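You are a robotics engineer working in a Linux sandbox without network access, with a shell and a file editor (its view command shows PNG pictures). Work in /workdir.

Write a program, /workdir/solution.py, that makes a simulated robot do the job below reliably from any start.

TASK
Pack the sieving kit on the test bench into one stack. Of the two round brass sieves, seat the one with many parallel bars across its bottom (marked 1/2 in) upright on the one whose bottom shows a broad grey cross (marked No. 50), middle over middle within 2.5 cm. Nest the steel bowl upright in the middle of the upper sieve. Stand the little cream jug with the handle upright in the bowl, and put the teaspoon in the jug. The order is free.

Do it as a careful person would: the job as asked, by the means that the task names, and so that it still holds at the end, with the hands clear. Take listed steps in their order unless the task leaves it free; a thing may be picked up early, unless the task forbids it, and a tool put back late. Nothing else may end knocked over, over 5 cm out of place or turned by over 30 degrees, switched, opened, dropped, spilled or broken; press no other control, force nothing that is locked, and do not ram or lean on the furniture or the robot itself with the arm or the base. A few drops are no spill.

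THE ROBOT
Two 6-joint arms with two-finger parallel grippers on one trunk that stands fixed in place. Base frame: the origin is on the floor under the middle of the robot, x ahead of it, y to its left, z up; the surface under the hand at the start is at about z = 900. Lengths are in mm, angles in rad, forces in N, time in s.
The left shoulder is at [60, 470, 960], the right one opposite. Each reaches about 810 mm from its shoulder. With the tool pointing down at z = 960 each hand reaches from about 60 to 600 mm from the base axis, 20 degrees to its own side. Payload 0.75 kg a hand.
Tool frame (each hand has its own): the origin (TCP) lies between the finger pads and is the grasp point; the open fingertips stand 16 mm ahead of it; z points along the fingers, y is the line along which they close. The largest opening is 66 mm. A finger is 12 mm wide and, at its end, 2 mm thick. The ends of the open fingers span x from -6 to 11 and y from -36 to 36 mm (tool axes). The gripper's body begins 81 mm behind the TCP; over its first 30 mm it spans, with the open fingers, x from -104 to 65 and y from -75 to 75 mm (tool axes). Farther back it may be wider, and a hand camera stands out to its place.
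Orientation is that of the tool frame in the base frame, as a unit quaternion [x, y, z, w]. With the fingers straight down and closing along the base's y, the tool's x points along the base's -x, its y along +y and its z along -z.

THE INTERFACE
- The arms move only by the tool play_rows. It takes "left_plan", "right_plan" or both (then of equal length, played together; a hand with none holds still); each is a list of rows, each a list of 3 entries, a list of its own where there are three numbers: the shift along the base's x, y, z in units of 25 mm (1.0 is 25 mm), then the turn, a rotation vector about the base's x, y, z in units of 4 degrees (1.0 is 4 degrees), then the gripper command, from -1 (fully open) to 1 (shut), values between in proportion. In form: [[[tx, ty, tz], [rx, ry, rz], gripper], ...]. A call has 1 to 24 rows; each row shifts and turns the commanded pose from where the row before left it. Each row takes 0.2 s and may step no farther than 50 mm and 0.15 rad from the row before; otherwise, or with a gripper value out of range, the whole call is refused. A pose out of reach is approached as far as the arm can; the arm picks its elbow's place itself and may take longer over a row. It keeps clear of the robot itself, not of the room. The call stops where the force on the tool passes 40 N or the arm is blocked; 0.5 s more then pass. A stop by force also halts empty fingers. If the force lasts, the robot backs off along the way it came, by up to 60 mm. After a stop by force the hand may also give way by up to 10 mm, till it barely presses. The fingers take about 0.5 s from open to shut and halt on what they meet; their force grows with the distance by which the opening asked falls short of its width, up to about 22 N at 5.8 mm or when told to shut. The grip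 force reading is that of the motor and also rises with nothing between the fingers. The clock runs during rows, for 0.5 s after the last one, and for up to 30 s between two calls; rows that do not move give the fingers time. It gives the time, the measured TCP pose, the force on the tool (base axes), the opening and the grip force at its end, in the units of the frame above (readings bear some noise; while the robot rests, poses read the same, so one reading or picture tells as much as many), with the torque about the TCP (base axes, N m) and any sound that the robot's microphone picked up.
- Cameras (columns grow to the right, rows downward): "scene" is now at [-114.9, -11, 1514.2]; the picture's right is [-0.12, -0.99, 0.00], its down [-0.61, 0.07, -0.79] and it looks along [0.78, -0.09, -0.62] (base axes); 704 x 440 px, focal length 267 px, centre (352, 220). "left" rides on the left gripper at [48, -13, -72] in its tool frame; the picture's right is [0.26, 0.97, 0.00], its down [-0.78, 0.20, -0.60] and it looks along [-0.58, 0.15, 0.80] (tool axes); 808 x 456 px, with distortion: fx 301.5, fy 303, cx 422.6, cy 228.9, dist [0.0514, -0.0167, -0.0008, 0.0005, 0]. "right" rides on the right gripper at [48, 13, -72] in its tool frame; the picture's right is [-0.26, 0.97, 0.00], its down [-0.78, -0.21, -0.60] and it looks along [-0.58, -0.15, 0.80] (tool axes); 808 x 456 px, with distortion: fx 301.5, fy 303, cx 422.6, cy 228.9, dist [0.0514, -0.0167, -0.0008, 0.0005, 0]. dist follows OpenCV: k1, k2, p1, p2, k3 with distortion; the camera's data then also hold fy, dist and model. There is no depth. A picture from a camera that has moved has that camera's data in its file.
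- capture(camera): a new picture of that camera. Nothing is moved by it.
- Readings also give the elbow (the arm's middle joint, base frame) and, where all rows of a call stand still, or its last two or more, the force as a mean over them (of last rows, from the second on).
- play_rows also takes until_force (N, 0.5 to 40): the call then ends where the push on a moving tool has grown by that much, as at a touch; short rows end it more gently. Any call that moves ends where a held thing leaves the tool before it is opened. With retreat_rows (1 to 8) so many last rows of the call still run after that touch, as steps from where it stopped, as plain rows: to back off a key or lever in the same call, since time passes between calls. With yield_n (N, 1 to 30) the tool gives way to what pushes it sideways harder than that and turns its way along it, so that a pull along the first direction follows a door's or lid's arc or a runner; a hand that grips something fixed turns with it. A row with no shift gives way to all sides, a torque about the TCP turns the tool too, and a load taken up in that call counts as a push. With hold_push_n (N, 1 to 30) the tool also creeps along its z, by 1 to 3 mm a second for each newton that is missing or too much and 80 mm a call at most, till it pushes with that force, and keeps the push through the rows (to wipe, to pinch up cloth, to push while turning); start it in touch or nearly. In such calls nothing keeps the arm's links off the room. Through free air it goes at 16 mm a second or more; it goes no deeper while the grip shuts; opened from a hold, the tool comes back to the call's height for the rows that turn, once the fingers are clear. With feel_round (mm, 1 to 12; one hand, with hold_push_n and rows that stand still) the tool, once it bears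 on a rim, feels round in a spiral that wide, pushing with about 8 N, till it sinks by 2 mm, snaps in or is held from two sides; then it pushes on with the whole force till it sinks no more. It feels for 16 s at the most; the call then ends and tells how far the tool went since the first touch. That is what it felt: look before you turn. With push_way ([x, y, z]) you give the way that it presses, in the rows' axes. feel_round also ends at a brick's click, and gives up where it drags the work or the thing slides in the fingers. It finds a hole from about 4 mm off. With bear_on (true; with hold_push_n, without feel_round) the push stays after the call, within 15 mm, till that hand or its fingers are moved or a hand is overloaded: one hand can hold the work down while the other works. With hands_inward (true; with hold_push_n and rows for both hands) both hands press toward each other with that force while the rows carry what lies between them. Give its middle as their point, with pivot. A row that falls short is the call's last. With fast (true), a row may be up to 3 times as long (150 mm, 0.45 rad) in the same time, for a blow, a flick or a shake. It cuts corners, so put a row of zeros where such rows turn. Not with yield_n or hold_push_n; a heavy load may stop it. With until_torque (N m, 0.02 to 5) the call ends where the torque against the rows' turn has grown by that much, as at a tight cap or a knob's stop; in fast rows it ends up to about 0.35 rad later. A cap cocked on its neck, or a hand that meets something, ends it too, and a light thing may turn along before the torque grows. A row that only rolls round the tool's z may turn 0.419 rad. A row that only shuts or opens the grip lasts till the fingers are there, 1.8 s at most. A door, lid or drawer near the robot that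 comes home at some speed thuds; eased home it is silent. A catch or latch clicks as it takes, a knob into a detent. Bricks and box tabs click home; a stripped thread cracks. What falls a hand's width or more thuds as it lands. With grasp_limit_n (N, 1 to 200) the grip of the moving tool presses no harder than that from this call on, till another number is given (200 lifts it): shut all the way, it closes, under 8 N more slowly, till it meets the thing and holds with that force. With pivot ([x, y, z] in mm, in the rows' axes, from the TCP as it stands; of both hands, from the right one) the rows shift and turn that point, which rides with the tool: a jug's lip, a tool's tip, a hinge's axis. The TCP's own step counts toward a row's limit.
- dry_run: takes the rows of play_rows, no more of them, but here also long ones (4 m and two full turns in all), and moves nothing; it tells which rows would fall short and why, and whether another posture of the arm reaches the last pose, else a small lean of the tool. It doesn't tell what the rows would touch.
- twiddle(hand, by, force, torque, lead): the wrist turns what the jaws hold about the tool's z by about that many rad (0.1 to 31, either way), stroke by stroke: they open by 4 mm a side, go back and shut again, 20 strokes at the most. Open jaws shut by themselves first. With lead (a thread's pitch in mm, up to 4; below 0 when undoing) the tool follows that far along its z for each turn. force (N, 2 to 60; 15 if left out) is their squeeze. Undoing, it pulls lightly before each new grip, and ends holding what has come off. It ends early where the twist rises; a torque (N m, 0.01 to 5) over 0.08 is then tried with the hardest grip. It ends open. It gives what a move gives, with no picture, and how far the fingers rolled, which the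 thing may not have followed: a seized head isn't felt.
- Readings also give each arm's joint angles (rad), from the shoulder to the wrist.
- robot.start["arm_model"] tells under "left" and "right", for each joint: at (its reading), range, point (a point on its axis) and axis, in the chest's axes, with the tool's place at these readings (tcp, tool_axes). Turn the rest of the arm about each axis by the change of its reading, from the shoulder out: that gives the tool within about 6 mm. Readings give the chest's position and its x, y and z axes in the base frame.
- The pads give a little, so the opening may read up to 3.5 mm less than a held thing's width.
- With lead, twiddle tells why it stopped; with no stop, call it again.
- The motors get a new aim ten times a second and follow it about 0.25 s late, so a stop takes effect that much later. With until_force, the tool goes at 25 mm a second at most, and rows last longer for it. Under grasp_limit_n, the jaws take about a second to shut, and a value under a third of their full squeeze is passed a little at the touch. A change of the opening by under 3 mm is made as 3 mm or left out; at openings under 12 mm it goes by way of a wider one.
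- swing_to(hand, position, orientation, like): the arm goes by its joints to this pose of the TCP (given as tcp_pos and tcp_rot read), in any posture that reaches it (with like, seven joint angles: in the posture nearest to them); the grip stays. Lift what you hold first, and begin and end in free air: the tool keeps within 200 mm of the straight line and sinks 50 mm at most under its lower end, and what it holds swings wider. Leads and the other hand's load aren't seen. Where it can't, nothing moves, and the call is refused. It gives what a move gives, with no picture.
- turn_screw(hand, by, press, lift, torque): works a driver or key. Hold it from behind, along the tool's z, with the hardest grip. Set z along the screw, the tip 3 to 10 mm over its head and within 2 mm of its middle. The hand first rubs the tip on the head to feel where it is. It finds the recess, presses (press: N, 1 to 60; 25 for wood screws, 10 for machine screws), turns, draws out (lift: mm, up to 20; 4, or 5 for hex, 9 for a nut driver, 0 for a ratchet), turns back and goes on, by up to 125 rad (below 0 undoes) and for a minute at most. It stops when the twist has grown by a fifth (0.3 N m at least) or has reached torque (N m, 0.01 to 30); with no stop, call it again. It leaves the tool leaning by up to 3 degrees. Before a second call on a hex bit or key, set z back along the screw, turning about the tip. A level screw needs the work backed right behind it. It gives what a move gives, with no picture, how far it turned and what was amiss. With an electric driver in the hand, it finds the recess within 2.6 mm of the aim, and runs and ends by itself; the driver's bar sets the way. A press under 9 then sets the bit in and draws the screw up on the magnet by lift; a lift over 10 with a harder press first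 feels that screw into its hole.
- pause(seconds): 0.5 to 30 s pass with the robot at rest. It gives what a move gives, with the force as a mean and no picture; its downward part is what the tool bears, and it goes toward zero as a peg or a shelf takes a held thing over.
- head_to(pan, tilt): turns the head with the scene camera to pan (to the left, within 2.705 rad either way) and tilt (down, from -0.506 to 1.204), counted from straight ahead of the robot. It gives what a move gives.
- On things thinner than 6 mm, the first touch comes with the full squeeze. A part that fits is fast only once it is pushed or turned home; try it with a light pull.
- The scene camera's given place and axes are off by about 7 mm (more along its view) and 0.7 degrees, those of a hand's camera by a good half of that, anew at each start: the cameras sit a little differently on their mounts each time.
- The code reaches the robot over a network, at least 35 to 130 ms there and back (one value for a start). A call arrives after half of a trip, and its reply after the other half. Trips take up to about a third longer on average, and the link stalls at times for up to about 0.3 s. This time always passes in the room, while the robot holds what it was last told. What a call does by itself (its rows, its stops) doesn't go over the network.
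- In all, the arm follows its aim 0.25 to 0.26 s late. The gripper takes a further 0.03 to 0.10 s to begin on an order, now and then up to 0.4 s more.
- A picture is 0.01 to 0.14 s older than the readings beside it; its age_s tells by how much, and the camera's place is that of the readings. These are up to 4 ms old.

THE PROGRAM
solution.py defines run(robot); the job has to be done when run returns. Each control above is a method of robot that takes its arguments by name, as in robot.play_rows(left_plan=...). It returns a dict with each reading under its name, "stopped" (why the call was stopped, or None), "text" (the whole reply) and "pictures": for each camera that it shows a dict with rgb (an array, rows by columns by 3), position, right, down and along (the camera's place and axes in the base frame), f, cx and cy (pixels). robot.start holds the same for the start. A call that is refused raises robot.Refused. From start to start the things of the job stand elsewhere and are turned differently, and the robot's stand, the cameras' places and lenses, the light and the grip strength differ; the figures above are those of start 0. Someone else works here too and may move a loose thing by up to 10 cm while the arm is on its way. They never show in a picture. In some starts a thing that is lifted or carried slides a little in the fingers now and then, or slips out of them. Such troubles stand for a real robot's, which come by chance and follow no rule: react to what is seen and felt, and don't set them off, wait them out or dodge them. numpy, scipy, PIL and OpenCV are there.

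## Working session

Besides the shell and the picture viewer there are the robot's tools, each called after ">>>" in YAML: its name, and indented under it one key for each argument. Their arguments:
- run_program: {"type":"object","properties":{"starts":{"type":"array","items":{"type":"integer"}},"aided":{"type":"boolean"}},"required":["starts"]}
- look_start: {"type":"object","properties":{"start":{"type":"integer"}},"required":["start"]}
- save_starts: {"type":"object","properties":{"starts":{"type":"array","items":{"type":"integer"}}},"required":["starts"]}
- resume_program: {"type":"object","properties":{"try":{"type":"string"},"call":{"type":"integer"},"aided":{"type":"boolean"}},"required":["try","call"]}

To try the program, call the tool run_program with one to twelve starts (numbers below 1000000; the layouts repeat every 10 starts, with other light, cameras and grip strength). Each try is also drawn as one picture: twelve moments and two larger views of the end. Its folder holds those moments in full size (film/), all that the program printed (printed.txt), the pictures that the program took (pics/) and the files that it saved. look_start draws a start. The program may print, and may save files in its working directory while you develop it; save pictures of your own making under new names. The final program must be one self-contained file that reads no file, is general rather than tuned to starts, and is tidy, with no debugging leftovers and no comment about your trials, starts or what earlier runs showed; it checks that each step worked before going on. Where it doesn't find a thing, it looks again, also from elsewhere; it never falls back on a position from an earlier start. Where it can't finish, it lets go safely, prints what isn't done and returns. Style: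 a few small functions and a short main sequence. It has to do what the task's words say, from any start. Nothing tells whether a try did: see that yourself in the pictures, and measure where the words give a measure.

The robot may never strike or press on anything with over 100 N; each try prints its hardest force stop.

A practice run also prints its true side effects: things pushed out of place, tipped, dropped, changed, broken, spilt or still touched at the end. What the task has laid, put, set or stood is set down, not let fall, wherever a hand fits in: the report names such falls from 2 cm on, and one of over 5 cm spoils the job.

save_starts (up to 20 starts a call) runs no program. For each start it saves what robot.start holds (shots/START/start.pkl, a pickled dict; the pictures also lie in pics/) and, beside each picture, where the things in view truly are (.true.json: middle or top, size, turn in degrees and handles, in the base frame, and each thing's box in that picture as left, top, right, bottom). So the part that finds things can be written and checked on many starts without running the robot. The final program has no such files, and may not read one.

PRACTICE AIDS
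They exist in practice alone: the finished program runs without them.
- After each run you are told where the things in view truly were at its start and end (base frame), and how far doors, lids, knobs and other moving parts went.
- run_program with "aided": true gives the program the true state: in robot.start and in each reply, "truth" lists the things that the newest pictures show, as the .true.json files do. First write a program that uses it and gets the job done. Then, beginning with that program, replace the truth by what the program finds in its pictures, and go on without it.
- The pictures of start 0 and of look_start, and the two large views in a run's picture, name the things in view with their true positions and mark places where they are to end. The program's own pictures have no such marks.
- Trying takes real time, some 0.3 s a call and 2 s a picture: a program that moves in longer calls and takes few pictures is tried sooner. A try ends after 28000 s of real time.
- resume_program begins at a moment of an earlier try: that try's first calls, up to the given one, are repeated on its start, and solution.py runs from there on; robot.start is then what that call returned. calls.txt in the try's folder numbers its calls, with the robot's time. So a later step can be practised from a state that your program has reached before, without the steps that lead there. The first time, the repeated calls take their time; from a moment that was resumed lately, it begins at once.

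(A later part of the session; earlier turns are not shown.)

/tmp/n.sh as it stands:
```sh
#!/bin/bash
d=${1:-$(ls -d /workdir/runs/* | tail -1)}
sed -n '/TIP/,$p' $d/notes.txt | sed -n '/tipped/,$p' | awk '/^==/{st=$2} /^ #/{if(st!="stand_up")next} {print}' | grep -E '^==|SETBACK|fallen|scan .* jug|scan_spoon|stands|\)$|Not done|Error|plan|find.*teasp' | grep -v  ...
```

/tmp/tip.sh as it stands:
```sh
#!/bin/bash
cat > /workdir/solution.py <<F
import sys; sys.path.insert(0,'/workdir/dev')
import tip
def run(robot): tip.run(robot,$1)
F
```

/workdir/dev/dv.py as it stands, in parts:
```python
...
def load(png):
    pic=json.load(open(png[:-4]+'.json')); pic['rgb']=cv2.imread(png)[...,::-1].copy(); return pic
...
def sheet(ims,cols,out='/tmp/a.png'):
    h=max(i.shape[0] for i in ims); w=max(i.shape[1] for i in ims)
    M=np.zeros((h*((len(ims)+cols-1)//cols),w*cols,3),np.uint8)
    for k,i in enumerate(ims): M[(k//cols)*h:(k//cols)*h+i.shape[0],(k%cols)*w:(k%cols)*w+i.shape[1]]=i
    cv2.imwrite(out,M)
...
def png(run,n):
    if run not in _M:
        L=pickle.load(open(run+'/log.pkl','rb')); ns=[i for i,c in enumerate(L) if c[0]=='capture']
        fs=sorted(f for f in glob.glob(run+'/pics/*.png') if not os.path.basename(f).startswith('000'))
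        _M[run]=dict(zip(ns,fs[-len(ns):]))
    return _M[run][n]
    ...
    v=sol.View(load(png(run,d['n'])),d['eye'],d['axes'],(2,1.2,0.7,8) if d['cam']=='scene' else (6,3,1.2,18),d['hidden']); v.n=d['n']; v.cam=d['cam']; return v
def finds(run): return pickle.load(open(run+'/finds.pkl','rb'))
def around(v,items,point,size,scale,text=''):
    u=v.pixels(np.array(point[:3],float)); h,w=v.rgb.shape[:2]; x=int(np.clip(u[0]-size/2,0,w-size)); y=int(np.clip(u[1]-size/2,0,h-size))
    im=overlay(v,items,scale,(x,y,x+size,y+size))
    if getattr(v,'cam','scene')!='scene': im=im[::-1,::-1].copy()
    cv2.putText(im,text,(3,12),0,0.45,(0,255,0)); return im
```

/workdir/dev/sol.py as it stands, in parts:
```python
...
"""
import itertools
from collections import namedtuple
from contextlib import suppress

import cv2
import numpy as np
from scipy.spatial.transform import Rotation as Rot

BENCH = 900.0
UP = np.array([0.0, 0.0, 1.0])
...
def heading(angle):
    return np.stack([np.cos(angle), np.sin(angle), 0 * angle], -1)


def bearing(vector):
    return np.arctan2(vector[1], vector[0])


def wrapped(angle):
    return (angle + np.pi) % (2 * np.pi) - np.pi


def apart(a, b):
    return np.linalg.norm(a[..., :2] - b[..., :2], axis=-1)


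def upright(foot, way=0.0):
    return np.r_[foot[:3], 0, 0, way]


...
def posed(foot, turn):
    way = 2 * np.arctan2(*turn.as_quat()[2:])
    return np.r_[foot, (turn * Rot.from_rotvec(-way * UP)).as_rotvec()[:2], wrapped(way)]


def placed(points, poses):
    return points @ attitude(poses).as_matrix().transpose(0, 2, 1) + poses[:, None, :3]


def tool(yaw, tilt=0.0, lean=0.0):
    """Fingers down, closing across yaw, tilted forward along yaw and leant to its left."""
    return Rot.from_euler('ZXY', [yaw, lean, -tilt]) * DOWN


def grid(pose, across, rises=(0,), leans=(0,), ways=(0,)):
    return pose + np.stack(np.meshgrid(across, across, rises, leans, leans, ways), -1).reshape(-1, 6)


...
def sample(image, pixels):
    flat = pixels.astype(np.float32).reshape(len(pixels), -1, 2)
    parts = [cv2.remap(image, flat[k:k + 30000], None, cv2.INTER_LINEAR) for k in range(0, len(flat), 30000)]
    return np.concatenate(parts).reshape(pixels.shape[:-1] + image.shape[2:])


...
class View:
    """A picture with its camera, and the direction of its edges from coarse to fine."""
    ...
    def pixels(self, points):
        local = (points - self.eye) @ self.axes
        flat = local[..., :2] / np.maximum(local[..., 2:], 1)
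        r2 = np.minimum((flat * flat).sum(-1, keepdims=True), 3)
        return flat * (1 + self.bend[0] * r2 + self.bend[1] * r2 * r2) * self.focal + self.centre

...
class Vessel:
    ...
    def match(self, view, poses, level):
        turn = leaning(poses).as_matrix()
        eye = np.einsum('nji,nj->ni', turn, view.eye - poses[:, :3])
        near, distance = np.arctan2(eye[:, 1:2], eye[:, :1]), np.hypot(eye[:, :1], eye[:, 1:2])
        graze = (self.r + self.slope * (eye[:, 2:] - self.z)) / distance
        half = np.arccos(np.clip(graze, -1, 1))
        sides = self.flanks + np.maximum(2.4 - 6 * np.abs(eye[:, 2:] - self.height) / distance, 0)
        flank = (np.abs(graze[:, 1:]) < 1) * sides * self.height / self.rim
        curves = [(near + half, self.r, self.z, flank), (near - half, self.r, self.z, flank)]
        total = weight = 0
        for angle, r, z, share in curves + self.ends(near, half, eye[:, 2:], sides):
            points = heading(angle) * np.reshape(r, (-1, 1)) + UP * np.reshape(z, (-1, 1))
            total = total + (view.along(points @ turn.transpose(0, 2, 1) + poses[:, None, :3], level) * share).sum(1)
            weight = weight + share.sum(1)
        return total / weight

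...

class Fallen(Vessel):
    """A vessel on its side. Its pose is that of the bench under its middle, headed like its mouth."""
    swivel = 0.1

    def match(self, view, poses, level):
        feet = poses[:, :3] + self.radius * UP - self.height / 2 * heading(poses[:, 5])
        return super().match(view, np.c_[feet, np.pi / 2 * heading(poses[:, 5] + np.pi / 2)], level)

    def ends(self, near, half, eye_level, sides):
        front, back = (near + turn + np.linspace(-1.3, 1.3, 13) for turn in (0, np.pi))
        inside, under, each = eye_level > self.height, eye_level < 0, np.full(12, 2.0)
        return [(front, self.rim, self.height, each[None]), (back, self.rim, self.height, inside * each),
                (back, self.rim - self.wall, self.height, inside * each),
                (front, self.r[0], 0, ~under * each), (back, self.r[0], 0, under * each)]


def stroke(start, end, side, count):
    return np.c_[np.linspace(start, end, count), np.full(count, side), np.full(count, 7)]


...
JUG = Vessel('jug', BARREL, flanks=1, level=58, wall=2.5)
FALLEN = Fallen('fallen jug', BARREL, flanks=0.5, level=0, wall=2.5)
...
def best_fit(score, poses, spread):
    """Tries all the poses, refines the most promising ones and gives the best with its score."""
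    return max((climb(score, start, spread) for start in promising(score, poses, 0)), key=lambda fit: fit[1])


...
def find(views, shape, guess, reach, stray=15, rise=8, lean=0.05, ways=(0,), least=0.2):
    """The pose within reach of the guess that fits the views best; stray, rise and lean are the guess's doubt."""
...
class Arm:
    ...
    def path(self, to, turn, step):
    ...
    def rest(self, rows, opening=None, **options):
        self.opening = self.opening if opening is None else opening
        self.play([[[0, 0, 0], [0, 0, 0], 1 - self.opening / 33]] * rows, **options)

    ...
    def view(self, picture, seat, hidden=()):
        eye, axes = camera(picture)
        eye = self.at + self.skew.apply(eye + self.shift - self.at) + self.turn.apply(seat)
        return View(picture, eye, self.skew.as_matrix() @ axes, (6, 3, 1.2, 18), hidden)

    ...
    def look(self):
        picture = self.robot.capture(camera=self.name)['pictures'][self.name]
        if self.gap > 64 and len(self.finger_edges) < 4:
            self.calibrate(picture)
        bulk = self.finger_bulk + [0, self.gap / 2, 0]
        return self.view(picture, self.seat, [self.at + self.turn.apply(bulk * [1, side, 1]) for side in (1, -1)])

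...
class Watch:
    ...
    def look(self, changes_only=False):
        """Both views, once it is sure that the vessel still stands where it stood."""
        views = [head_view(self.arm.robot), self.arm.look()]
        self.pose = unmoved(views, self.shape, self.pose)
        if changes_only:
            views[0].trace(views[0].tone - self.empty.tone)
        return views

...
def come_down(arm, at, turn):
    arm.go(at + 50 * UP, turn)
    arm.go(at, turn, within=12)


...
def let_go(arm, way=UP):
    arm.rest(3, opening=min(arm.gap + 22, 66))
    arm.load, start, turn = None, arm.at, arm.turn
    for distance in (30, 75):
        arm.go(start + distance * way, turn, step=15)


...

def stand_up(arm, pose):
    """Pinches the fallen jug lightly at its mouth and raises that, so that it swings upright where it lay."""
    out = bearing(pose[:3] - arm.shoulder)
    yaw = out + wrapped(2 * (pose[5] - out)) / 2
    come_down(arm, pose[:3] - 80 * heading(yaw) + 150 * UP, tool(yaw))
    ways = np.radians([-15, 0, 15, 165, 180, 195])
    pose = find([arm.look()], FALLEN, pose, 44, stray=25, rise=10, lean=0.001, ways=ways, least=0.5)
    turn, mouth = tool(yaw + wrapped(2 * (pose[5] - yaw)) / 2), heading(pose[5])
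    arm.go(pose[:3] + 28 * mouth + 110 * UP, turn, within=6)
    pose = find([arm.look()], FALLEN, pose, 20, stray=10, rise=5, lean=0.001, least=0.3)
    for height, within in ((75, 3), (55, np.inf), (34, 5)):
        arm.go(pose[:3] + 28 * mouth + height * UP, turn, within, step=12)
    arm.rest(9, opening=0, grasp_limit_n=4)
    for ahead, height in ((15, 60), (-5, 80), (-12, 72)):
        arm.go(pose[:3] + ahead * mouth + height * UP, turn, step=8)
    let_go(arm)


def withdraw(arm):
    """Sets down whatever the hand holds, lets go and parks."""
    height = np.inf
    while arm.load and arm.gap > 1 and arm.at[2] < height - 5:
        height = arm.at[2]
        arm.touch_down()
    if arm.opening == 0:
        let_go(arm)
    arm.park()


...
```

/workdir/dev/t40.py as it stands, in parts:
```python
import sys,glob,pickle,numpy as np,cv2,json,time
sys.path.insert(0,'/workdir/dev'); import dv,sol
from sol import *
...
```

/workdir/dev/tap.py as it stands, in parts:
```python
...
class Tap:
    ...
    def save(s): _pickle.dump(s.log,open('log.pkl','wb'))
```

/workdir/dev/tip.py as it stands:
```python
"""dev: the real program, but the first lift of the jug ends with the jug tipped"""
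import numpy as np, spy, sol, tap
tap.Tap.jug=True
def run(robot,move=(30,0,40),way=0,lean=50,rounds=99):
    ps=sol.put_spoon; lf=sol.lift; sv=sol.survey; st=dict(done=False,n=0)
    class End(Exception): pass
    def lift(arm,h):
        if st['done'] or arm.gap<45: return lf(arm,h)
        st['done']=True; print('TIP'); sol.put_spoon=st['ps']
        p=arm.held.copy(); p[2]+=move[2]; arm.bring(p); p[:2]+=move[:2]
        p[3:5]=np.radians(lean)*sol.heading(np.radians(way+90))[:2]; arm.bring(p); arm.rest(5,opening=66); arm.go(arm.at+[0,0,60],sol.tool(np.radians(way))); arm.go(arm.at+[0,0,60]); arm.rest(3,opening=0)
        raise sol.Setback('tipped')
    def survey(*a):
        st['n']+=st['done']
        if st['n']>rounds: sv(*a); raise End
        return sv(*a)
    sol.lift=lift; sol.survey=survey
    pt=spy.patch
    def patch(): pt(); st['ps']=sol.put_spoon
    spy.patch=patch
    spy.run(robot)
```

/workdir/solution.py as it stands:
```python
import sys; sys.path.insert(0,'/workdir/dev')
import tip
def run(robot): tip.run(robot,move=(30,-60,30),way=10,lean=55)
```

```bash
cd /workdir; python3 - <<'E'
s=open('dev/sol.py').read()
a=s.index('def stand_up'); b=s.index('def withdraw')
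s=s[:a]+'''def stand_up(arm, pose):
    """Pinches the fallen jug lightly at its mouth and raises that, so that it swings upright where it lay."""
    def go(ahead, height, swing, within=np.inf):
        turn = Rot.from_rotvec(swing * heading(pose[5] - np.pi / 2)) * tool(yaw + wrapped(2 * (pose[5] - yaw)) / 2)
        arm.go(pose[:3] + ahead * heading(pose[5]) + height * UP, turn, within, step=12)

    out = bearing(pose[:3] - arm.shoulder)
    yaw = out + wrapped(2 * (pose[5] - out)) / 2
    come_down(arm, pose[:3] - 80 * heading(yaw) + 150 * UP, tool(yaw))
    ways = np.radians([-15, 0, 15, 165, 180, 195])
    pose = find([arm.look()], FALLEN, pose, 44, stray=25, rise=10, lean=0.001, ways=ways, least=0.5)
    go(28, 110, 0, within=6)
    pose = find([arm.look()], FALLEN, pose, 20, stray=10, rise=5, lean=0.001, least=0.3)
    for height, within in ((75, 3), (55, np.inf), (35, 5)):
        go(30, height, -0.35, within)
    arm.rest(9, opening=0, grasp_limit_n=4)
    for waypoint in ((15, 65, 0), (0, 82, 0.35), (-10, 78, 0.65)):
        go(*waypoint)
    let_go(arm)


'''+s[b:]
open('dev/sol.py','w').write(s)
E
/tmp/tip.sh "move=(30,-100,30),way=-70,lean=55"
```

```text
(no output)
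```

>>> resume_program:
  try: "030_start202"
  call: 124
  aided: true

```text
start 202: the program ran to its end; ended at 515 s after 233 calls; force stops 0; side effects: teaspoon on the floor; picture: runs/055_start202/film.png
truly, at the start (base frame, mm): test sieve middle [480.0, 210.0, 926.0], turned 0.0 degrees; test sieve middle [442.0, -18.0, 926.0], turned -85.0 degrees; weighing bowl middle [438.0, -396.0, 930.0], turned 172.0 degrees; creamer jug middle [394.0, -242.0, 937.0], turned 98.0 degrees; teaspoon middle [460.0, -165.0, 907.0], turned 0.0 degrees; pan of damp stone middle [460.0, 440.0, 952.0], turned -87.0 degrees; pan of damp stone middle [460.0, 440.0, 917.0], turned -90.0 degrees; tin of asphalt binder middle [460.0, 610.0, 927.0], turned 0.0 degrees; asphalt core middle [460.0, 720.0, 931.0], turned 0.0 degrees; sample cup middle [610.0, 440.0, 955.0], turned 0.0 degrees; sample oven power switch middle [556.0, 665.0, 957.0], turned to -12.0 degrees (shut -12.0, open 12.0); sample oven door middle [545.0, 773.0, 1137.0], turned to 0.0 degrees (shut 0.0, open 110.0); gauge plunger middle [705.0, -100.0, 1093.0], slid to -0.0 (shut 0.0, open 75.0)
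truly, at the end (base frame, mm): test sieve middle [442.0, -22.0, 978.0], turned -28.0 degrees; test sieve middle [442.0, -18.0, 926.0], turned -85.0 degrees; weighing bowl middle [442.0, -16.0, 986.0], turned -146.0 degrees; creamer jug middle [435.0, -17.0, 997.0], turned -149.0 degrees; teaspoon middle [220.0, -257.0, 7.0], turned 93.0 degrees; pan of damp stone middle [460.0, 440.0, 952.0], turned -87.0 degrees; pan of damp stone middle [460.0, 440.0, 917.0], turned -90.0 degrees; tin of asphalt binder middle [460.0, 610.0, 927.0], turned 0.0 degrees; asphalt core middle [460.0, 720.0, 931.0], turned 0.0 degrees; bench balance tare key middle [599.0, -455.0, 938.0], slid to -0.0 (shut 0.0, open 3.0); sample oven power switch middle [556.0, 665.0, 957.0], turned to -12.0 degrees (shut -12.0, open 12.0); sample cup middle [610.0, 440.0, 955.0], turned 0.0 degrees; sample oven door middle [545.0, 773.0, 1137.0], turned to 0.0 degrees (shut 0.0, open 110.0)
truly, parts that move: sample oven power switch turns from -12 (shut) to 12 (open) degrees: -12 at the start, -12 to -12 on the way, -12 at the end; sample oven door turns from 0 (shut) to 110 (open) degrees: 0 at the start, 0 to 0 on the way, 0 at the end; gauge plunger slides from 0 (shut) to 75 (open) mm: -0 at the start, -0 to -0 on the way, -0 at the end; bench balance tare key slides from 0 (shut) to 3 (open) mm: -0 at the start, -0 to -0 on the way, -0 at the end; hot plate dial turns from 0 (shut) to 140 (open) degrees: 0 at the start, 0 to 0 on the way, 0 at the end; bags drawer slides from 0 (shut) to 368 (open) mm: 0 at the start, 0 to 0 on the way, -0 at the end
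['#25 tipped', '#98 the teaspoon is not to be seen', '#116 the teaspoon is not to be seen', '#134 the teaspoon is not to be seen', '#152 the teaspoon is not to be seen', '#175 the teaspoon is not to be seen', '#193 the teaspoon is not to be seen', '#201 the 1/2 in sieve is not to be seen', '#207 the 1/2 in sieve is not to be seen', '#227 the teaspoon is not to be seen']
```

```bash
/tmp/n.sh
```

```text
!! SETBACK ('tipped',)
 scan ['s32'] jug q0.33 [ 351 -356 900] ERR [-31 37 6] true [ 382 -393 894] tilt 88 yaw 151.0
== stand_up ['right']
 find ['r35'] fallen jug q0.77 [ 387 -404 903] d[ 15 -26 3] ERR [ 5 -11 10] true [ 382 -393 894] tilt 88 yaw 151.0
 find ['r38'] fallen jug q0.44 [ 382 -398 903] d[-5 6 0] ERR [ 0 -5 9] true [ 382 -393 894] tilt 88 yaw 151.0
 #42 r d [0 0 0] at [ 399 -372 937] gap 60.9 ([371, -388, 928], 85) ([220, -257, 7], 13)
 #43 r d [ -8 -13 31] at [ 391 -385 956] gap 60.9 ([367, -399, 943], 101) ([220, -257, 7], 13)
 #44 r d [ -9 -12 29] at [ 382 -396 986] gap 60.9 ([363, -406, 967], 123) ([220, -257, 7], 13)
 #45 r d [ -5 -10 -5] at [ 376 -406 982] gap 60.9 ([363, -414, 960], 140) ([220, -257, 7], 13)
 scan ['s52'] jug q0.75 [ 407 -314 900] ERR [-11 13 0] true [ 418 -327 900] tilt 0 yaw -174.0
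== stack ['right', 'left', 'jug', 'bowl']
 plan ((-1, 0, 56), array([50., 20., 50.]))
 scan ['s85'] jug q0.69 [434 -3 958] ERR [-13 7 -2] true [447 -10 960] tilt 0 yaw -149.0
 scan_spoon [(342, -455, 265), (573, 87, 170), (507, 90, 185)]
== put_spoon ['right', 'left']
!! SETBACK ('the teaspoon is not to be seen',)
 find ['r98'] teaspoon q0.01 [ 311 -466 899] d[-31 -10 -1] ERR [ 91 -209 899] true [ 220 -257 7] tilt 13 yaw 93.0
 scan ['s103'] jug q0.68 [438 -4 958] ERR [-9 6 -2] true [447 -10 960] tilt 0 yaw -149.0
 scan_spoon [(346, -452, 265), (566, 94, 180), (503, 90, 190)]
== put_spoon ['right', 'left']
!! SETBACK ('the teaspoon is not to be seen',)
 find ['r116'] teaspoon q0.02 [ 314 -459 899] d[-32 -7 -1] ERR [ 94 -202 899] true [ 220 -257 7] tilt 13 yaw 93.0
 scan ['s121'] jug q0.66 [432 -4 958] ERR [-15 6 -2] true [447 -10 960] tilt 0 yaw -149.0
 scan_spoon [(342, -441, 270), (535, 90, 0), (528, -116, 0)]
== put_spoon ['right', 'left']
!! SETBACK ('the teaspoon is not to be seen',)
 find ['r134'] teaspoon q0.03 [ 317 -445 899] d[-25 -4 -1] ERR [ 97 -188 899] true [ 220 -257 7] tilt 13 yaw 93.0
 scan ['s139'] jug q0.69 [434 -3 958] ERR [-13 7 -2] true [447 -10 960] tilt 0 yaw -149.0
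 scan_spoon [(342, -455, 265), (573, 87, 170), (510, 90, 0)]
== put_spoon ['right', 'left']
!! SETBACK ('the teaspoon is not to be seen',)
 find ['r152'] teaspoon q0.06 [ 376 -453 899] d[33 3 -1] ERR [ 156 -196 899] true [ 220 -257 7] tilt 13 yaw 93.0
 scan ['s157'] jug q0.68 [438 -3 958] ERR [-9 7 -2] true [447 -10 960] tilt 0 yaw -149.0
 scan_spoon [(346, -455, 265), (524, 94, 0), (587, 87, 170)]
== put_spoon ['left', 'right']
!! SETBACK ('the teaspoon is not to be seen',)
 find ['l175'] teaspoon q0.02 [510 94 900] d[-14 0 0] 
 scan ['s179'] jug q0.67 [432 -3 958] ERR [-15 7 -2] true [447 -10 960] tilt 0 yaw -149.0
 scan_spoon [(514, 87, 0), (342, -441, 270), (528, -116, 0)]
== put_spoon ['right', 'left']
!! SETBACK ('the teaspoon is not to be seen',)
 find ['r193'] teaspoon q0.03 [ 369 -458 899] d[ 27 -17 -1] ERR [ 149 -201 899] true [ 220 -257 7] tilt 13 yaw 93.0
 scan ['s198'] jug q0.68 [434 -3 958] ERR [-13 7 -2] true [447 -10 960] tilt 0 yaw -149.0
 scan_spoon [(342, -455, 265), (566, 90, 180), (503, 90, 5)]
== put_spoon ['left', 'right']
```

```bash
cd /workdir; python3 - <<'E'
from PIL import Image
import glob
d='/workdir/runs/055_start202/'
ims=[Image.open(d+'v035r.jpg').crop((230,20,630,320)),Image.open(d+'v038r.jpg').crop((230,0,630,300))]
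d='/workdir/runs/054_start202/'
ims+=[Image.open(d+'v034r.jpg').crop((230,20,630,320))]
M=Image.new('RGB',(1200,300)); [M.paste(i,(400*k,0)) for k,i in enumerate(ims)]; M.save('/tmp/m.png')
E
```

```text
(no output)
```

View /tmp/m.png

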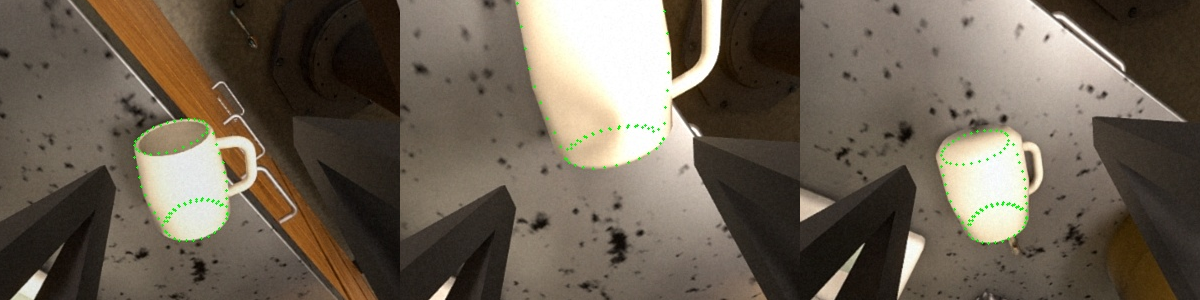

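```bash
cd /workdir; python3 - <<'E'
s=open('dev/sol.py').read()
a=s.index("        front, back = (near + turn"); b=s.index('def stroke')
s=s[:a]+'''        top, bottom = (near + turn + np.linspace(-1.3, 1.3, 13) for turn in (0, np.pi))
        inside, under, each = eye_level > self.height, eye_level < 0, np.full(12, 2.0)
        mouth = [(top, self.rim, ~inside), (top, self.rim - self.wall, inside), (bottom, self.rim, inside)]
        foot = [(top, 1 - 1.5 * under), (bottom, under)]  # unlike the mouth, a foot that faces the eye has no top edge
        return ([(arc, r, self.height, share * each) for arc, r, share in mouth]
                + [(arc, self.r[0], 0, share * each) for arc, share in foot])


'''+s[b:]
s=s.replace("weight = weight + share.sum(1)","weight = weight + share.clip(0).sum(1)")
open('dev/sol.py','w').write(s)
E
cat dev/dv.py | head -30; cat > dev/t42.py <<'E'
import sys,glob,pickle,numpy as np
sys.path.insert(0,'/workdir/dev'); import dv,sol
from sol import *
for d in sorted(glob.glob('runs/05[013-9]*')+glob.glob('runs/06*')):
    try: F=pickle.load(open(d+'/finds.pkl','rb'))
    except Exception: continue
    for f in F:
        if f['shape']!='fallen jug': continue
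        v=dv.view(d,f['views'][0]) if 0 else None
        L=pickle.load(open(d+'/log.pkl','rb')); w=f['views'][0]; cam=w['cam']
        caps=[i for i,l in enumerate(L) if l[0]=='capture' and l[1]['camera']==cam]; pics=sorted(glob.glob(d+'/pics/*_%s.png'%cam)); pics=pics[len(pics)-len(caps):]
        v=View(dv.load(pics[caps.index(w['n'])]),w['eye'],w['axes'],w['blurs'],w['hidden'])
        k=dict(f['k']); reach=k.pop('reach'); k['least']=-1; first='ways' in k; out=[]
        for turn in (0,np.pi):
            if first: k['ways']=np.radians([-15,0,15])
            p=find([v],FALLEN,f['pose']+upright(0*UP,turn),reach,**k); out.append('%s %d q%.2f'%((p-f['pose'])[:3].round(),np.degrees(wrapped(p[5])),FALLEN.match(v,p[None],2)[0]))
        print(d[5:8],w['n'],'first' if first else 'second','was %.2f'%f['q'],'tilt',f['truth'][1]['tilt'],out)
E
python3 dev/t42.py; python3 dev/t40.py | cut -c1-100 | head -11
```

```text
import sys; sys.path.insert(0,'/workdir/dev')
import numpy as np, cv2, json, pickle, glob, os
def load(png):
    pic=json.load(open(png[:-4]+'.json')); pic['rgb']=cv2.imread(png)[...,::-1].copy(); return pic
class Spy:
    """records the lines that a match draws"""
    def __init__(s,v): s.v=v; s.L=[]
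    def __getattr__(s,k): return getattr(s.v,k)
    def along(s,lines,level): s.L.append(s.v.pixels(lines)); return s.v.along(lines,level)
def overlay(v,items,scale=2,box=None,text=''):
    im=cv2.resize(np.clip(v.rgb,0,255).astype(np.uint8)[...,::-1],None,fx=scale,fy=scale,interpolation=cv2.INTER_CUBIC)
    for k,(shape,pose) in enumerate(items):
        s=Spy(v); shape.match(s,np.array([pose],float),2)
        for L in s.L:
            for u,w in L.reshape(-1,2):
                if abs(u)<3000 and abs(w)<3000: cv2.circle(im,(int(round((u+.5)*scale-.5)),int(round((w+.5)*scale-.5))),1,[(0,255,0),(0,0,255),(255,255,0),(255,0,255),(0,255,255)][k%5],-1)
    if box is not None: im=im[int(box[1]*scale):int(box[3]*scale),int(box[0]*scale):int(box[2]*scale)].copy()
    cv2.putText(im,text,(3,12),0,0.45,(0,255,0))
    return im
def sheet(ims,cols,out='/tmp/a.png'):
    h=max(i.shape[0] for i in ims); w=max(i.shape[1] for i in ims)
    M=np.zeros((h*((len(ims)+cols-1)//cols),w*cols,3),np.uint8)
    for k,i in enumerate(ims): M[(k//cols)*h:(k//cols)*h+i.shape[0],(k%cols)*w:(k%cols)*w+i.shape[1]]=i
    cv2.imwrite(out,M)
_M={}
def png(run,n):
    if run not in _M:
        L=pickle.load(open(run+'/log.pkl','rb')); ns=[i for i,c in enumerate(L) if c[0]=='capture']
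        fs=sorted(f for f in glob.glob(run+'/pics/*.png') if not os.path.basename(f).startswith('000'))
        _M[run]=dict(zip(ns,fs[-len(ns):]))
050 31 first was 0.72 tilt 86 ['[ 1.  1. -1.] 57 q0.71', '[-3. -4.  5.] -121 q0.58']
050 34 second was 0.42 tilt 86 ['[-0. -0.  0.] 58 q0.43', '[ 0.  1. -1.] -122 q0.48']
051 35 first was 0.70 tilt 86 ['[ 0.  1. -1.] 66 q0.71', '[-3. -4.  6.] -111 q0.55']
051 38 second was 0.33 tilt 86 ['[ 0. -0.  1.] 69 q0.36', '[0. 0. 0.] -111 q0.42']
051 135 first was 0.61 tilt 0 ['[ 0. -0. -0.] -30 q0.64', '[ 3. -1. -1.] 152 q0.44']
051 137 second was 0.25 tilt 13 ['[-2. -2.  1.] -11 q0.26', '[-3. -0.  6.] 163 q0.29']
053 60 first was 0.68 tilt 86 ['[-1. -0.  1.] 48 q0.69', '[-1. -0.  2.] -131 q0.53']
053 63 second was 0.46 tilt 86 ['[ 0.  0. -0.] 50 q0.46', '[ 0.  1. -1.] -130 q0.51']
054 34 first was 0.65 tilt 86 ['[ 1. -0. -1.] 44 q0.67', '[ 2.  0. -1.] -135 q0.50']
054 37 second was 0.43 tilt 86 ['[-0. -1.  2.] 38 q0.47', '[ 0. -0.  2.] -140 q0.46']
054 57 first was 0.66 tilt 86 ['[-0. -0.  0.] 42 q0.67', '[ 1.  0. -0.] -135 q0.52']
054 60 second was 0.44 tilt 86 ['[-0. -0.  1.] 39 q0.46', '[ 1.  1. -2.] -140 q0.47']
055 35 first was 0.77 tilt 88 ['[-1. -0.  1.] 59 q0.75', '[ 1.  2. -1.] -122 q0.72']
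055 38 second was 0.44 tilt 88 ['[ 0.  0. -0.] 56 q0.45', '[-0.  0.  2.] -123 q0.55']
030_start201 217 (400, -194) | fallen True [ 390. -183.] 13.0 0.81 upright [ 379. -171.  900.] 0.40
030_start201 229 (400, -194) | fallen True [ 392. -181.] 13.0 0.83 upright [ 383. -167.  900.] 0.38
030_start202 167 (394, -231) | fallen True [ 402. -223.] 76.0 0.80 upright [ 373. -223.  900.] 0.44
030_start202 179 (394, -231) | fallen True [ 396. -223.] 77.0 0.76 upright [ 371. -223.  900.] 0.43Traceback (most recent call last):
  File "/workdir/dev/t40.py", line 15, in <module>
    where=scan_vessels(v); r=scan_fallen(v,where); pose,q=L['r']
                             ~~~~~~~~~~~^^^^^^^^^
  File "/workdir/dev/sol.py", line 403, in scan_fallen
    return accepted(FALLEN, pose, quality, 0.55) if quality > standing else None
           ~~~~~~~~^^^^^^^^^^^^^^^^^^^^^^^^^^^^^
  File "/workdir/dev/sol.py", line 281, in accepted
    raise Setback(f'the {shape.name} is not to be seen')
sol.Setback: the fallen jug is not to be seen
```

```bash
cd /workdir; sed -i 's/(top, 1 - 1.5 \* under)/(top, 1 - 2.5 * under)/' dev/sol.py; python3 dev/t42.py | grep first; sed -i 's/r=scan_fallen(v,where); pose/sol.accepted=lambda s,p,*a:p; r=scan_fallen(v,where); pose/' dev/t40.py; python3 dev/t40.py | cut -c1-100 | head -11
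```

```text
050 31 first was 0.72 tilt 86 ['[ 4.  6. -8.] 55 q0.71', '[-3. -4.  5.] -121 q0.58']
051 35 first was 0.70 tilt 86 ['[ 0.  1. -1.] 66 q0.72', '[-3. -4.  6.] -111 q0.55']
051 135 first was 0.61 tilt 0 ['[ 1. -1. -2.] -29 q0.68', '[ 3. -1. -1.] 152 q0.44']
053 60 first was 0.68 tilt 86 ['[ 6.  3. -6.] 51 q0.68', '[-1. -0.  2.] -131 q0.53']
054 34 first was 0.65 tilt 86 ['[-1. -0.  1.] 40 q0.67', '[ 2.  0. -1.] -135 q0.50']
054 57 first was 0.66 tilt 86 ['[-3. 10. -3.] 13 q0.68', '[ 1.  0. -0.] -135 q0.52']
055 35 first was 0.77 tilt 88 ['[-1. -1.  1.] 59 q0.69', '[ 1.  2. -1.] -122 q0.72']
030_start201 217 (400, -194) | fallen True [ 392. -184.] 12.0 0.85 upright [ 379. -171.  900.] 0.40
030_start201 229 (400, -194) | fallen True [ 393. -181.] 9.0 0.87 upright [ 383. -167.  900.] 0.38
030_start202 167 (394, -231) | fallen True [ 402. -223.] 76.0 0.80 upright [ 373. -223.  900.] 0.44
030_start202 179 (394, -231) | fallen True [ 396. -223.] 77.0 0.76 upright [ 371. -223.  900.] 0.43
036_start202 172 (526, -314) | fallen True [ 506. -300.] -71.0 0.59 upright [ 582. -300.  900.] 0.36
040_start202 172 (427, -332) | fallen True [ 425. -318.] -21.0 0.67 upright [ 416. -312.  900.] 0.58
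044_start202 386 (489, -296) | fallen True [ 498. -288.] 74.0 0.62 upright [ 455. -278.  900.] 0.33
045_start202 180 (456, -321) | fallen True [ 454. -315.] -84.0 0.72 upright [ 429. -307.  900.] 0.37
039_start202 201 (374, -264) | fallen True [ 575. -306.] -86.0 0.59 upright [ 349. -228.  900.] 0.29
026_start58 401 (428, -349) | fallen True [ 411. -364.] -65.0 0.83 upright [ 383. -358.  900.] 0.34
048_start202 196 (383, -450) | fallen True [ 388. -444.] -91.0 0.81 upright [ 357. -430.  900.] 0.46
```

```bash
cd /workdir; python3 - <<'E'
s=open('dev/sol.py').read()
a=s.index("class Fallen"); b=s.index('def stroke')
s=s[:a]+'''class Fallen(Vessel):
    """A vessel on its side. Its pose is that of the bench under its middle, headed like its mouth."""
    swivel = 0.1

    def match(self, view, poses, level):
        mouths = heading(poses[:, 5])
        feet = poses[:, :3] + self.radius * UP - self.height / 2 * mouths
        facing = ((view.eye - feet) * mouths).sum(1) > self.height  # an open end has more edges to prove
        return super().match(view, np.c_[feet, np.pi / 2 * np.cross(UP, mouths)], level) + 0.1 * facing

    def ends(self, near, half, eye_level, sides):
        top, bottom = (near + turn + np.linspace(-1.3, 1.3, 13) for turn in (0, np.pi))
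        inside, under, each = eye_level > self.height, eye_level < 0, np.full(12, 2.0)
        return [(top, self.rim, self.height, ~inside * each), (bottom, self.rim, self.height, inside * each),
                (top, self.rim - self.wall, self.height, 3 * inside * each),
                (top, self.r[0], 0, ~under * each), (bottom, self.r[0], 0, under * each)]


'''+s[b:]
s=s.replace("weight = weight + share.clip(0).sum(1)","weight = weight + share.sum(1)")
open('dev/sol.py','w').write(s)
E
python3 dev/t42.py | grep first;  python3 dev/t40.py | cut -c1-100 | head -11
```

```text
050 31 first was 0.72 tilt 86 ['[-3. -3.  4.] 57 q0.73', '[-4. -4.  7.] -121 q0.60']
051 35 first was 0.70 tilt 86 ['[ 0.  0. -0.] 67 q0.70', '[-4. -5.  7.] -112 q0.55']
051 135 first was 0.61 tilt 0 ['[-0.  0.  0.] -30 q0.62', '[41. 46. -5.] -176 q0.44']
053 60 first was 0.68 tilt 86 ['[-1. -0.  1.] 49 q0.70', '[-4. -3.  5.] -129 q0.50']
054 34 first was 0.65 tilt 86 ['[-0.  0. -0.] 40 q0.66', '[-15.  -9.   5.] -142 q0.50']
054 57 first was 0.66 tilt 86 ['[-0. -0.  0.] 42 q0.67', '[-18. -11.  11.] -140 q0.48']
055 35 first was 0.77 tilt 88 ['[-0. -0.  0.] 59 q0.78', '[ 1.  3. -0.] -122 q0.84']
030_start201 217 (400, -194) | fallen True [ 389. -183.] 14.0 0.80 upright [ 379. -171.  900.] 0.40
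030_start201 229 (400, -194) | fallen True [ 391. -182.] 15.0 0.82 upright [ 383. -167.  900.] 0.38
030_start202 167 (394, -231) | fallen True [ 402. -222.] 76.0 0.89 upright [ 373. -223.  900.] 0.44
030_start202 179 (394, -231) | fallen True [ 396. -223.] 75.0 0.81 upright [ 371. -223.  900.] 0.43
036_start202 172 (526, -314) | fallen True [ 507. -303.] 78.0 0.55 upright [ 582. -300.  900.] 0.36
040_start202 172 (427, -332) | fallen True [ 467. -314.] 175.0 0.58 upright [ 416. -312.  900.] 0.58
044_start202 386 (489, -296) | fallen True [ 498. -286.] 74.0 0.72 upright [ 455. -278.  900.] 0.33
045_start202 180 (456, -321) | fallen True [ 455. -313.] -121.0 0.86 upright [ 429. -307.  900.] 0.3
039_start202 201 (374, -264) | fallen True [ 376. -254.] 72.0 0.71 upright [ 349. -228.  900.] 0.29
026_start58 401 (428, -349) | fallen True [ 409. -362.] -77.0 0.80 upright [ 383. -358.  900.] 0.34
048_start202 196 (383, -450) | fallen True [ 384. -439.] -104.0 0.83 upright [ 357. -430.  900.] 0.4
```

```bash
/tmp/tip.sh "move=(70,-90,30),way=-40,lean=60"
```

```text
(no output)
```

>>> resume_program:
  try: "030_start202"
  call: 124
  aided: true

```text
start 202: the program ran to its end; ended at 445 s after 177 calls; force stops 0; side effects: none; picture: runs/056_start202/film.png
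truly, at the start (base frame, mm): test sieve middle [480.0, 210.0, 926.0], turned 0.0 degrees; test sieve middle [442.0, -18.0, 926.0], turned -85.0 degrees; weighing bowl middle [438.0, -396.0, 930.0], turned 172.0 degrees; creamer jug middle [394.0, -242.0, 937.0], turned 98.0 degrees; teaspoon middle [460.0, -165.0, 907.0], turned 0.0 degrees; pan of damp stone middle [460.0, 440.0, 952.0], turned -87.0 degrees; pan of damp stone middle [460.0, 440.0, 917.0], turned -90.0 degrees; tin of asphalt binder middle [460.0, 610.0, 927.0], turned 0.0 degrees; asphalt core middle [460.0, 720.0, 931.0], turned 0.0 degrees; sample cup middle [610.0, 440.0, 955.0], turned 0.0 degrees; sample oven power switch middle [556.0, 665.0, 957.0], turned to -12.0 degrees (shut -12.0, open 12.0); sample oven door middle [545.0, 773.0, 1137.0], turned to 0.0 degrees (shut 0.0, open 110.0); gauge plunger middle [705.0, -100.0, 1093.0], slid to -0.0 (shut 0.0, open 75.0)
truly, at the end (base frame, mm): test sieve middle [442.0, -22.0, 978.0], turned -28.0 degrees; test sieve middle [442.0, -18.0, 926.0], turned -85.0 degrees; weighing bowl middle [442.0, -16.0, 986.0], turned -146.0 degrees; creamer jug middle [441.0, -5.0, 997.0], turned 88.0 degrees; teaspoon middle [434.0, -5.0, 1024.0], turned -72.0 degrees; pan of damp stone middle [460.0, 440.0, 952.0], turned -87.0 degrees; pan of damp stone middle [460.0, 440.0, 917.0], turned -90.0 degrees; tin of asphalt binder middle [460.0, 610.0, 927.0], turned 0.0 degrees; asphalt core middle [460.0, 720.0, 931.0], turned 0.0 degrees; sample oven power switch middle [556.0, 665.0, 957.0], turned to -12.0 degrees (shut -12.0, open 12.0); bench balance tare key middle [599.0, -455.0, 938.0], slid to -0.0 (shut 0.0, open 3.0); sample oven door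 middle [545.0, 773.0, 1137.0], turned to 0.0 degrees (shut 0.0, open 110.0); sample cup middle [610.0, 440.0, 955.0], turned 0.0 degrees
truly, parts that move: sample oven power switch turns from -12 (shut) to 12 (open) degrees: -12 at the start, -12 to -12 on the way, -12 at the end; sample oven door turns from 0 (shut) to 110 (open) degrees: 0 at the start, 0 to 0 on the way, 0 at the end; gauge plunger slides from 0 (shut) to 75 (open) mm: -0 at the start, -0 to -0 on the way, -0 at the end; bench balance tare key slides from 0 (shut) to 3 (open) mm: -0 at the start, -0 to -0 on the way, -0 at the end; hot plate dial turns from 0 (shut) to 140 (open) degrees: 0 at the start, 0 to 0 on the way, 0 at the end; bags drawer slides from 0 (shut) to 368 (open) mm: 0 at the start, 0 to 0 on the way, 0 at the end
['#25 tipped', '#81 the teaspoon is not to be seen', '#99 the teaspoon is not to be seen', '#107 the 1/2 in sieve is not to be seen', '#124 the teaspoon is not to be seen', '#147 the teaspoon is not to be seen', '#154 the 1/2 in sieve is not to be seen', '#160 the 1/2 in sieve is not to be seen', '#166 the 1/2 in sieve is not to be seen', '#172 the 1/2 in sieve is not to be seen']
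```

```bash
/tmp/n.sh "" 32
```

```text
!! SETBACK ('tipped',)
 scan ['s32'] jug q0.68 [ 476 -320 900] ERR [-10 12 0] true [ 486 -332 900] tilt 0 yaw 58.0
== stack ['right', 'left', 'jug', 'bowl']
 plan ((-1, 0, 56), array([50., 20., 50.]))
 scan ['s67'] jug q0.58 [432 -10 958] ERR [-9 8 -2] true [441 -18 960] tilt 0 yaw 88.0
 scan_spoon [(346, -452, 270), (573, 87, 170), (510, 90, 5)]
== put_spoon ['right', 'left']
!! SETBACK ('the teaspoon is not to be seen',)
 find ['r81'] teaspoon q0.04 [ 322 -459 896] d[-24 -7 -4] ERR [-112 -454 -121] true [ 434 -5 1024] tilt 123 yaw -72.0
 scan ['s86'] jug q0.64 [435 -11 958] ERR [-6 7 -2] true [441 -18 960] tilt 0 yaw 88.0
 scan_spoon [(346, -455, 265), (566, 94, 180), (503, 90, 190)]
== put_spoon ['right', 'left']
!! SETBACK ('the teaspoon is not to be seen',)
 find ['r99'] teaspoon q0.03 [ 381 -456 900] d[35 0 0] ERR [ -53 -451 -117] true [ 434 -5 1024] tilt 123 yaw -72.0
 scan ['s104'] jug q0.56 [429 -9 958] ERR [-12 9 -2] true [441 -18 960] tilt 0 yaw 88.0
 scan_spoon [(514, 87, 0), (342, -441, 270), (577, 83, 170)]
== put_spoon ['left', 'right']
!! SETBACK ('the 1/2 in sieve is not to be seen',)
 scan ['s110'] jug q0.62 [432 -10 958] ERR [-9 8 -2] true [441 -18 960] tilt 0 yaw 88.0
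 scan_spoon [(346, -455, 270), (510, 90, 0), (573, 87, 170)]
== put_spoon ['right', 'left']
!! SETBACK ('the teaspoon is not to be seen',)
 find ['r124'] teaspoon q0.04 [ 323 -457 902] d[-23 -1 2] ERR [-111 -452 -115] true [ 434 -5 1024] tilt 123 yaw -72.0
 scan ['s129'] jug q0.61 [434 -10 958] ERR [-7 8 -2] true [441 -18 960] tilt 0 yaw 88.0
 scan_spoon [(346, -452, 265), (514, 94, 5), (577, 90, 170)]
== put_spoon ['left', 'right']
!! SETBACK ('the teaspoon is not to be seen',)
 find ['l147'] teaspoon q0.01 [507 92 899] d[-7 -2 -1] ERR [ 73 97 -118] true [ 434 -5 1024] tilt 123 yaw -72.0
 scan ['s151'] jug q0.56 [429 -9 958] ERR [-12 9 -2] true [441 -18 960] tilt 0 yaw 88.0
 scan_spoon [(342, -441, 270), (514, 87, 0), (577, 83, 170)]
== put_spoon ['left', 'right']
!! SETBACK ('the 1/2 in sieve is not to be seen',)
```

```bash
cd /workdir; cat dev/t36.py | head -30; python3 - <<'E'
import sys,pickle; sys.path.insert(0,'/workdir/dev'); import dv,sol,numpy as np
ims=[]
for d in ('runs/056_start202','runs/054_start202','runs/051_start202','runs/055_start202'):
    F=[f for f in pickle.load(open(d+'/finds.pkl','rb')) if f['kind']=='scan' and f['shape']=='jug' and f['pose'][2]>940 and f['q']>0.45]
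    f=F[0]; v=dv.view(d,f['views'][0]); ims.append(dv.around(v,[],f['pose'][:3]+[0,0,75],56,5,d[5:]))
dv.sheet(ims,4)
E
```

```text
import sys,glob,pickle,numpy as np,cv2
sys.path.insert(0,'/workdir/dev'); import dv,sol
from sol import *
C=pickle.load(open('/tmp/mouths.pkl','rb'))
V=[(d,dv.view(d,f),jug,lab,raw) for d,f,jug,lab,raw in C]
def inside(view,jug,k,R):
    mouth=grid(upright(JUG.height*UP),np.arange(-R,R+1))[:,:3]
    shade=np.log(sample(view.rgb,view.pixels(placed(mouth,upright(jug,bearing(jug[:3]-view.eye))[None]))).mean(-1)+8.).reshape(2*R+1,-1)
    ridge=np.abs(shade[2*k:]+shade[:-2*k]-2*shade[k:-k])*(apart(mouth,UP).reshape(2*R+1,-1)[k:-k]<R-k+1)
    return ridge.max(0)[k+2:-k-2].mean()
if __name__=='__main__':
  for k,R in((3,20),(4,20),(4,22),(5,20)):
    for st in (0,1):
      for lab in(False,True):
        S=sorted(round(float(inside(v,p,k,R)),2) for d,v,p,l,_ in V if l==lab and (p[2]>940)==st)
        print(k,R,'stack' if st else 'bench',lab,len(S),S[:8],S[len(S)//2] if S else '',S[-8:])
  ims=[]
  for lab in(False,True):
    S=sorted([(inside(v,p,4,20),d,v,p) for d,v,p,l,_ in V if l==lab],key=lambda s:s[0] if lab else -s[0])[:18]
    ims+=[dv.around(v,[],p[:3]+70*UP,44,4,'%s %.2f'%(d[5:8]+d[14:],q)) for q,d,v,p in S]
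  dv.sheet(ims,9)
```

View /tmp/a.png

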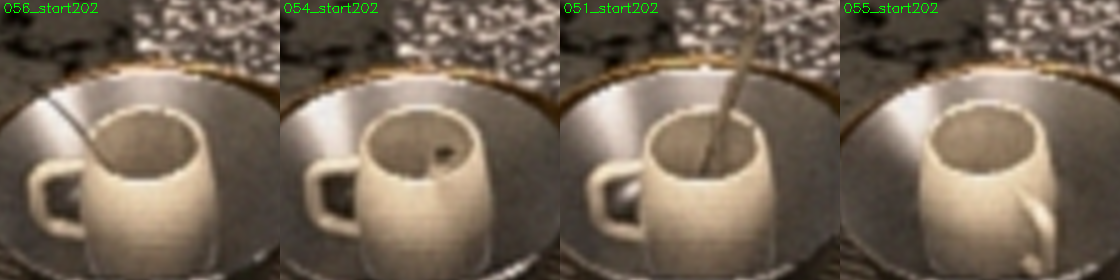

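```bash
cd /workdir; cat > dev/t43.py <<'E'
import sys,glob,pickle,numpy as np,cv2,os
sys.path.insert(0,'/workdir/dev'); import dv,sol
from sol import *
def measure(view,jug):
    mouth=grid(upright(JUG.height*UP),np.arange(-24,25))[:,:3]
    grey=np.log(sample(view.rgb,view.pixels(placed(mouth,jug[None]))).mean(-1)+8.).reshape(49,49).astype(np.float32)
    k=np.ones((9,9),np.uint8); inside=apart(mouth,UP).reshape(49,49)<21
    g=np.where(inside,grey,np.median(grey[inside])).astype(np.float32)
    hat=np.maximum(cv2.morphologyEx(g,cv2.MORPH_BLACKHAT,k),cv2.morphologyEx(g,cv2.MORPH_TOPHAT,k))
    return np.sort(hat[inside])[-40:].mean()
D=[]
for d in sorted(glob.glob('runs/02[2-9]*')+glob.glob('runs/05*')):
    if not os.path.exists(d+'/finds.pkl'): continue
    L=pickle.load(open(d+'/log.pkl','rb'))
    for f in pickle.load(open(d+'/finds.pkl','rb')):
        if f['kind']!='find' or f['shape']!='jug' or len(f['views'])!=1 or f['views'][0]['cam']=='scene' or f['k'].get('reach')!=60 or f['k'].get('rise')!=10 or f['q']<0.35: continue
        T=L[f['views'][0]['n']][2].get('truth')
        if not T or not f['truth'] or f['truth'][1]['tilt']>10: continue
        S=[t for t in T if 'spoon' in t['name']]; lab=bool(S and S[0]['centre'][2]>950)
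        v=dv.view(d,f['views'][0]); D.append((measure(v,f['pose']),lab,d,v,f['pose']))
ims=[]
for lab in (False,True):
    S=sorted([x for x in D if x[1]==lab],key=lambda x:x[0]*(1 if lab else -1)); print(lab,len(S),[round(float(x[0]),2) for x in S])
    ims+=[dv.around(v,[],p[:3]+75*UP,150,1.05,'%s %.2f'%(d[5:8]+d[14:],q)) for q,_,d,v,p in S[:7]]
dv.sheet(ims,7)
E
python3 dev/t43.py
```

```text
False 25 [0.94, 0.83, 0.79, 0.76, 0.7, 0.68, 0.67, 0.36, 0.33, 0.32, 0.31, 0.28, 0.28, 0.28, 0.27, 0.27, 0.26, 0.26, 0.26, 0.25, 0.25, 0.23, 0.22, 0.21, 0.08]
True 35 [0.23, 0.27, 0.51, 0.52, 0.53, 0.53, 0.6, 0.63, 0.64, 0.67, 0.69, 0.69, 0.74, 0.74, 0.74, 0.75, 0.75, 0.75, 0.75, 0.76, 0.76, 0.76, 0.76, 0.76, 0.76, 0.77, 0.77, 0.79, 0.79, 0.8, 0.81, 0.81, 0.93, 1.03, 1.2]
```

View /tmp/a.png

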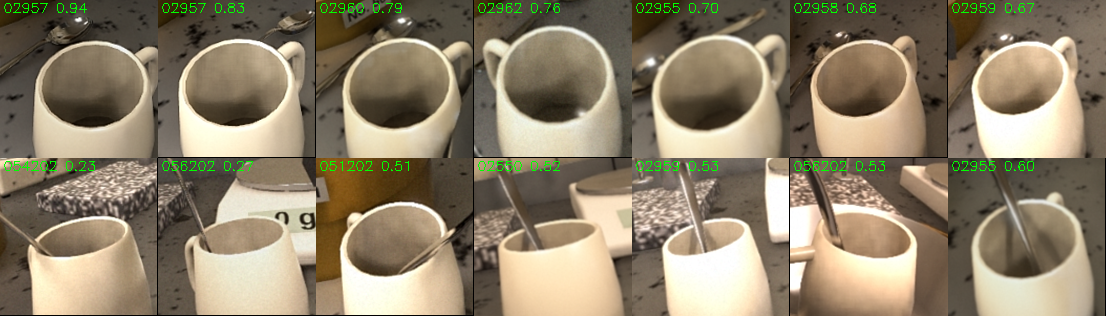

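```bash
cd /workdir; python3 - <<'E'
s=open('dev/t43.py').read()
a=s.index('def measure'); b=s.index('D=[]')
s=s[:a]+'''import itertools
def measure(view,jug):
    poses = []
    for way, slope, roll in itertools.product(np.arange(0, 6.2, 0.1), (0.95,1.05,1.15, 1.25), np.arange(0, 6.2, 0.785)):
        turn = Rot.from_euler('ZYX', [way, slope, roll])
        poses.append(posed(jug[:3] + JUG.height * UP - 21 * heading(way) - turn.apply([-10, 0, 8]), turn))
    p,q=best_fit(lambda trials, level: HANDLE.match(view, trials, level), np.array(poses), [3, 3, 1, 0.04, 0.04, 0.04]); view.p=p
    return q
'''+s[b:].replace("dv.around(v,[],p[:3]+75*UP,150,1.05","dv.around(v,[(HANDLE,v.p)],p[:3]+85*UP,240,0.7")
open('dev/t44.py','w').write(s)
E
python3 dev/t44.py
```

```text
False 25 [0.64, 0.6, 0.58, 0.57, 0.57, 0.56, 0.54, 0.49, 0.46, 0.42, 0.41, 0.41, 0.41, 0.4, 0.39, 0.38, 0.36, 0.34, 0.34, 0.34, 0.34, 0.33, 0.32, 0.31, 0.31]
True 35 [0.38, 0.49, 0.51, 0.58, 0.58, 0.59, 0.65, 0.65, 0.66, 0.67, 0.68, 0.68, 0.68, 0.68, 0.69, 0.7, 0.72, 0.72, 0.72, 0.72, 0.73, 0.73, 0.73, 0.74, 0.75, 0.75, 0.75, 0.77, 0.78, 0.78, 0.79, 0.8, 0.83, 0.83, 0.87]
```

View /tmp/a.png

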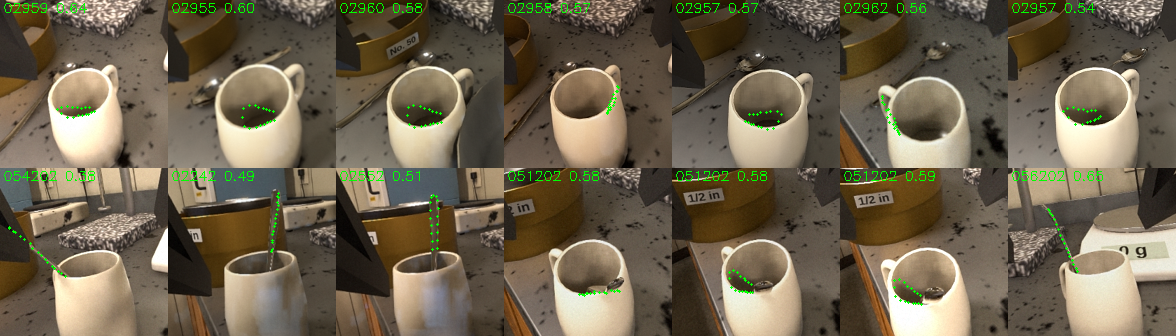

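```bash
cd /workdir; python3 - <<'E'
s=open('dev/t43.py').read()
a=s.index('def measure'); b=s.index('D=[]')
s=s[:a]+'''def measure(view,jug):
    jug=np.r_[jug[:5],bearing(jug[:3]-view.eye)]
    mouth = grid(upright(JUG.height * UP), np.arange(-20, 21))[:, :3]
    grey = np.log(sample(view.rgb, view.pixels(placed(mouth, jug[None]))).mean(-1) + 8.0).reshape(41, 41)
    streaks = np.abs(grey[8:] + grey[:-8] - 2 * grey[4:-4]) * (apart(mouth, UP).reshape(41, 41)[4:-4] < 17)
    return streaks.max(0)[6:-6].mean()
'''+s[b:]
open('dev/t45.py','w').write(s)
E
python3 dev/t45.py
```

```text
False 25 [0.3, 0.3, 0.29, 0.26, 0.25, 0.24, 0.23, 0.2, 0.2, 0.19, 0.19, 0.18, 0.18, 0.18, 0.18, 0.18, 0.17, 0.16, 0.16, 0.16, 0.16, 0.14, 0.13, 0.13, 0.11]
True 35 [0.14, 0.17, 0.2, 0.2, 0.23, 0.25, 0.28, 0.46, 0.47, 0.48, 0.49, 0.49, 0.5, 0.53, 0.55, 0.72, 0.75, 0.85, 0.91, 0.91, 0.94, 0.96, 0.98, 1.1, 1.16, 1.19, 1.23, 1.27, 1.3, 1.3, 1.33, 1.33, 1.37, 1.37, 2.05]
```

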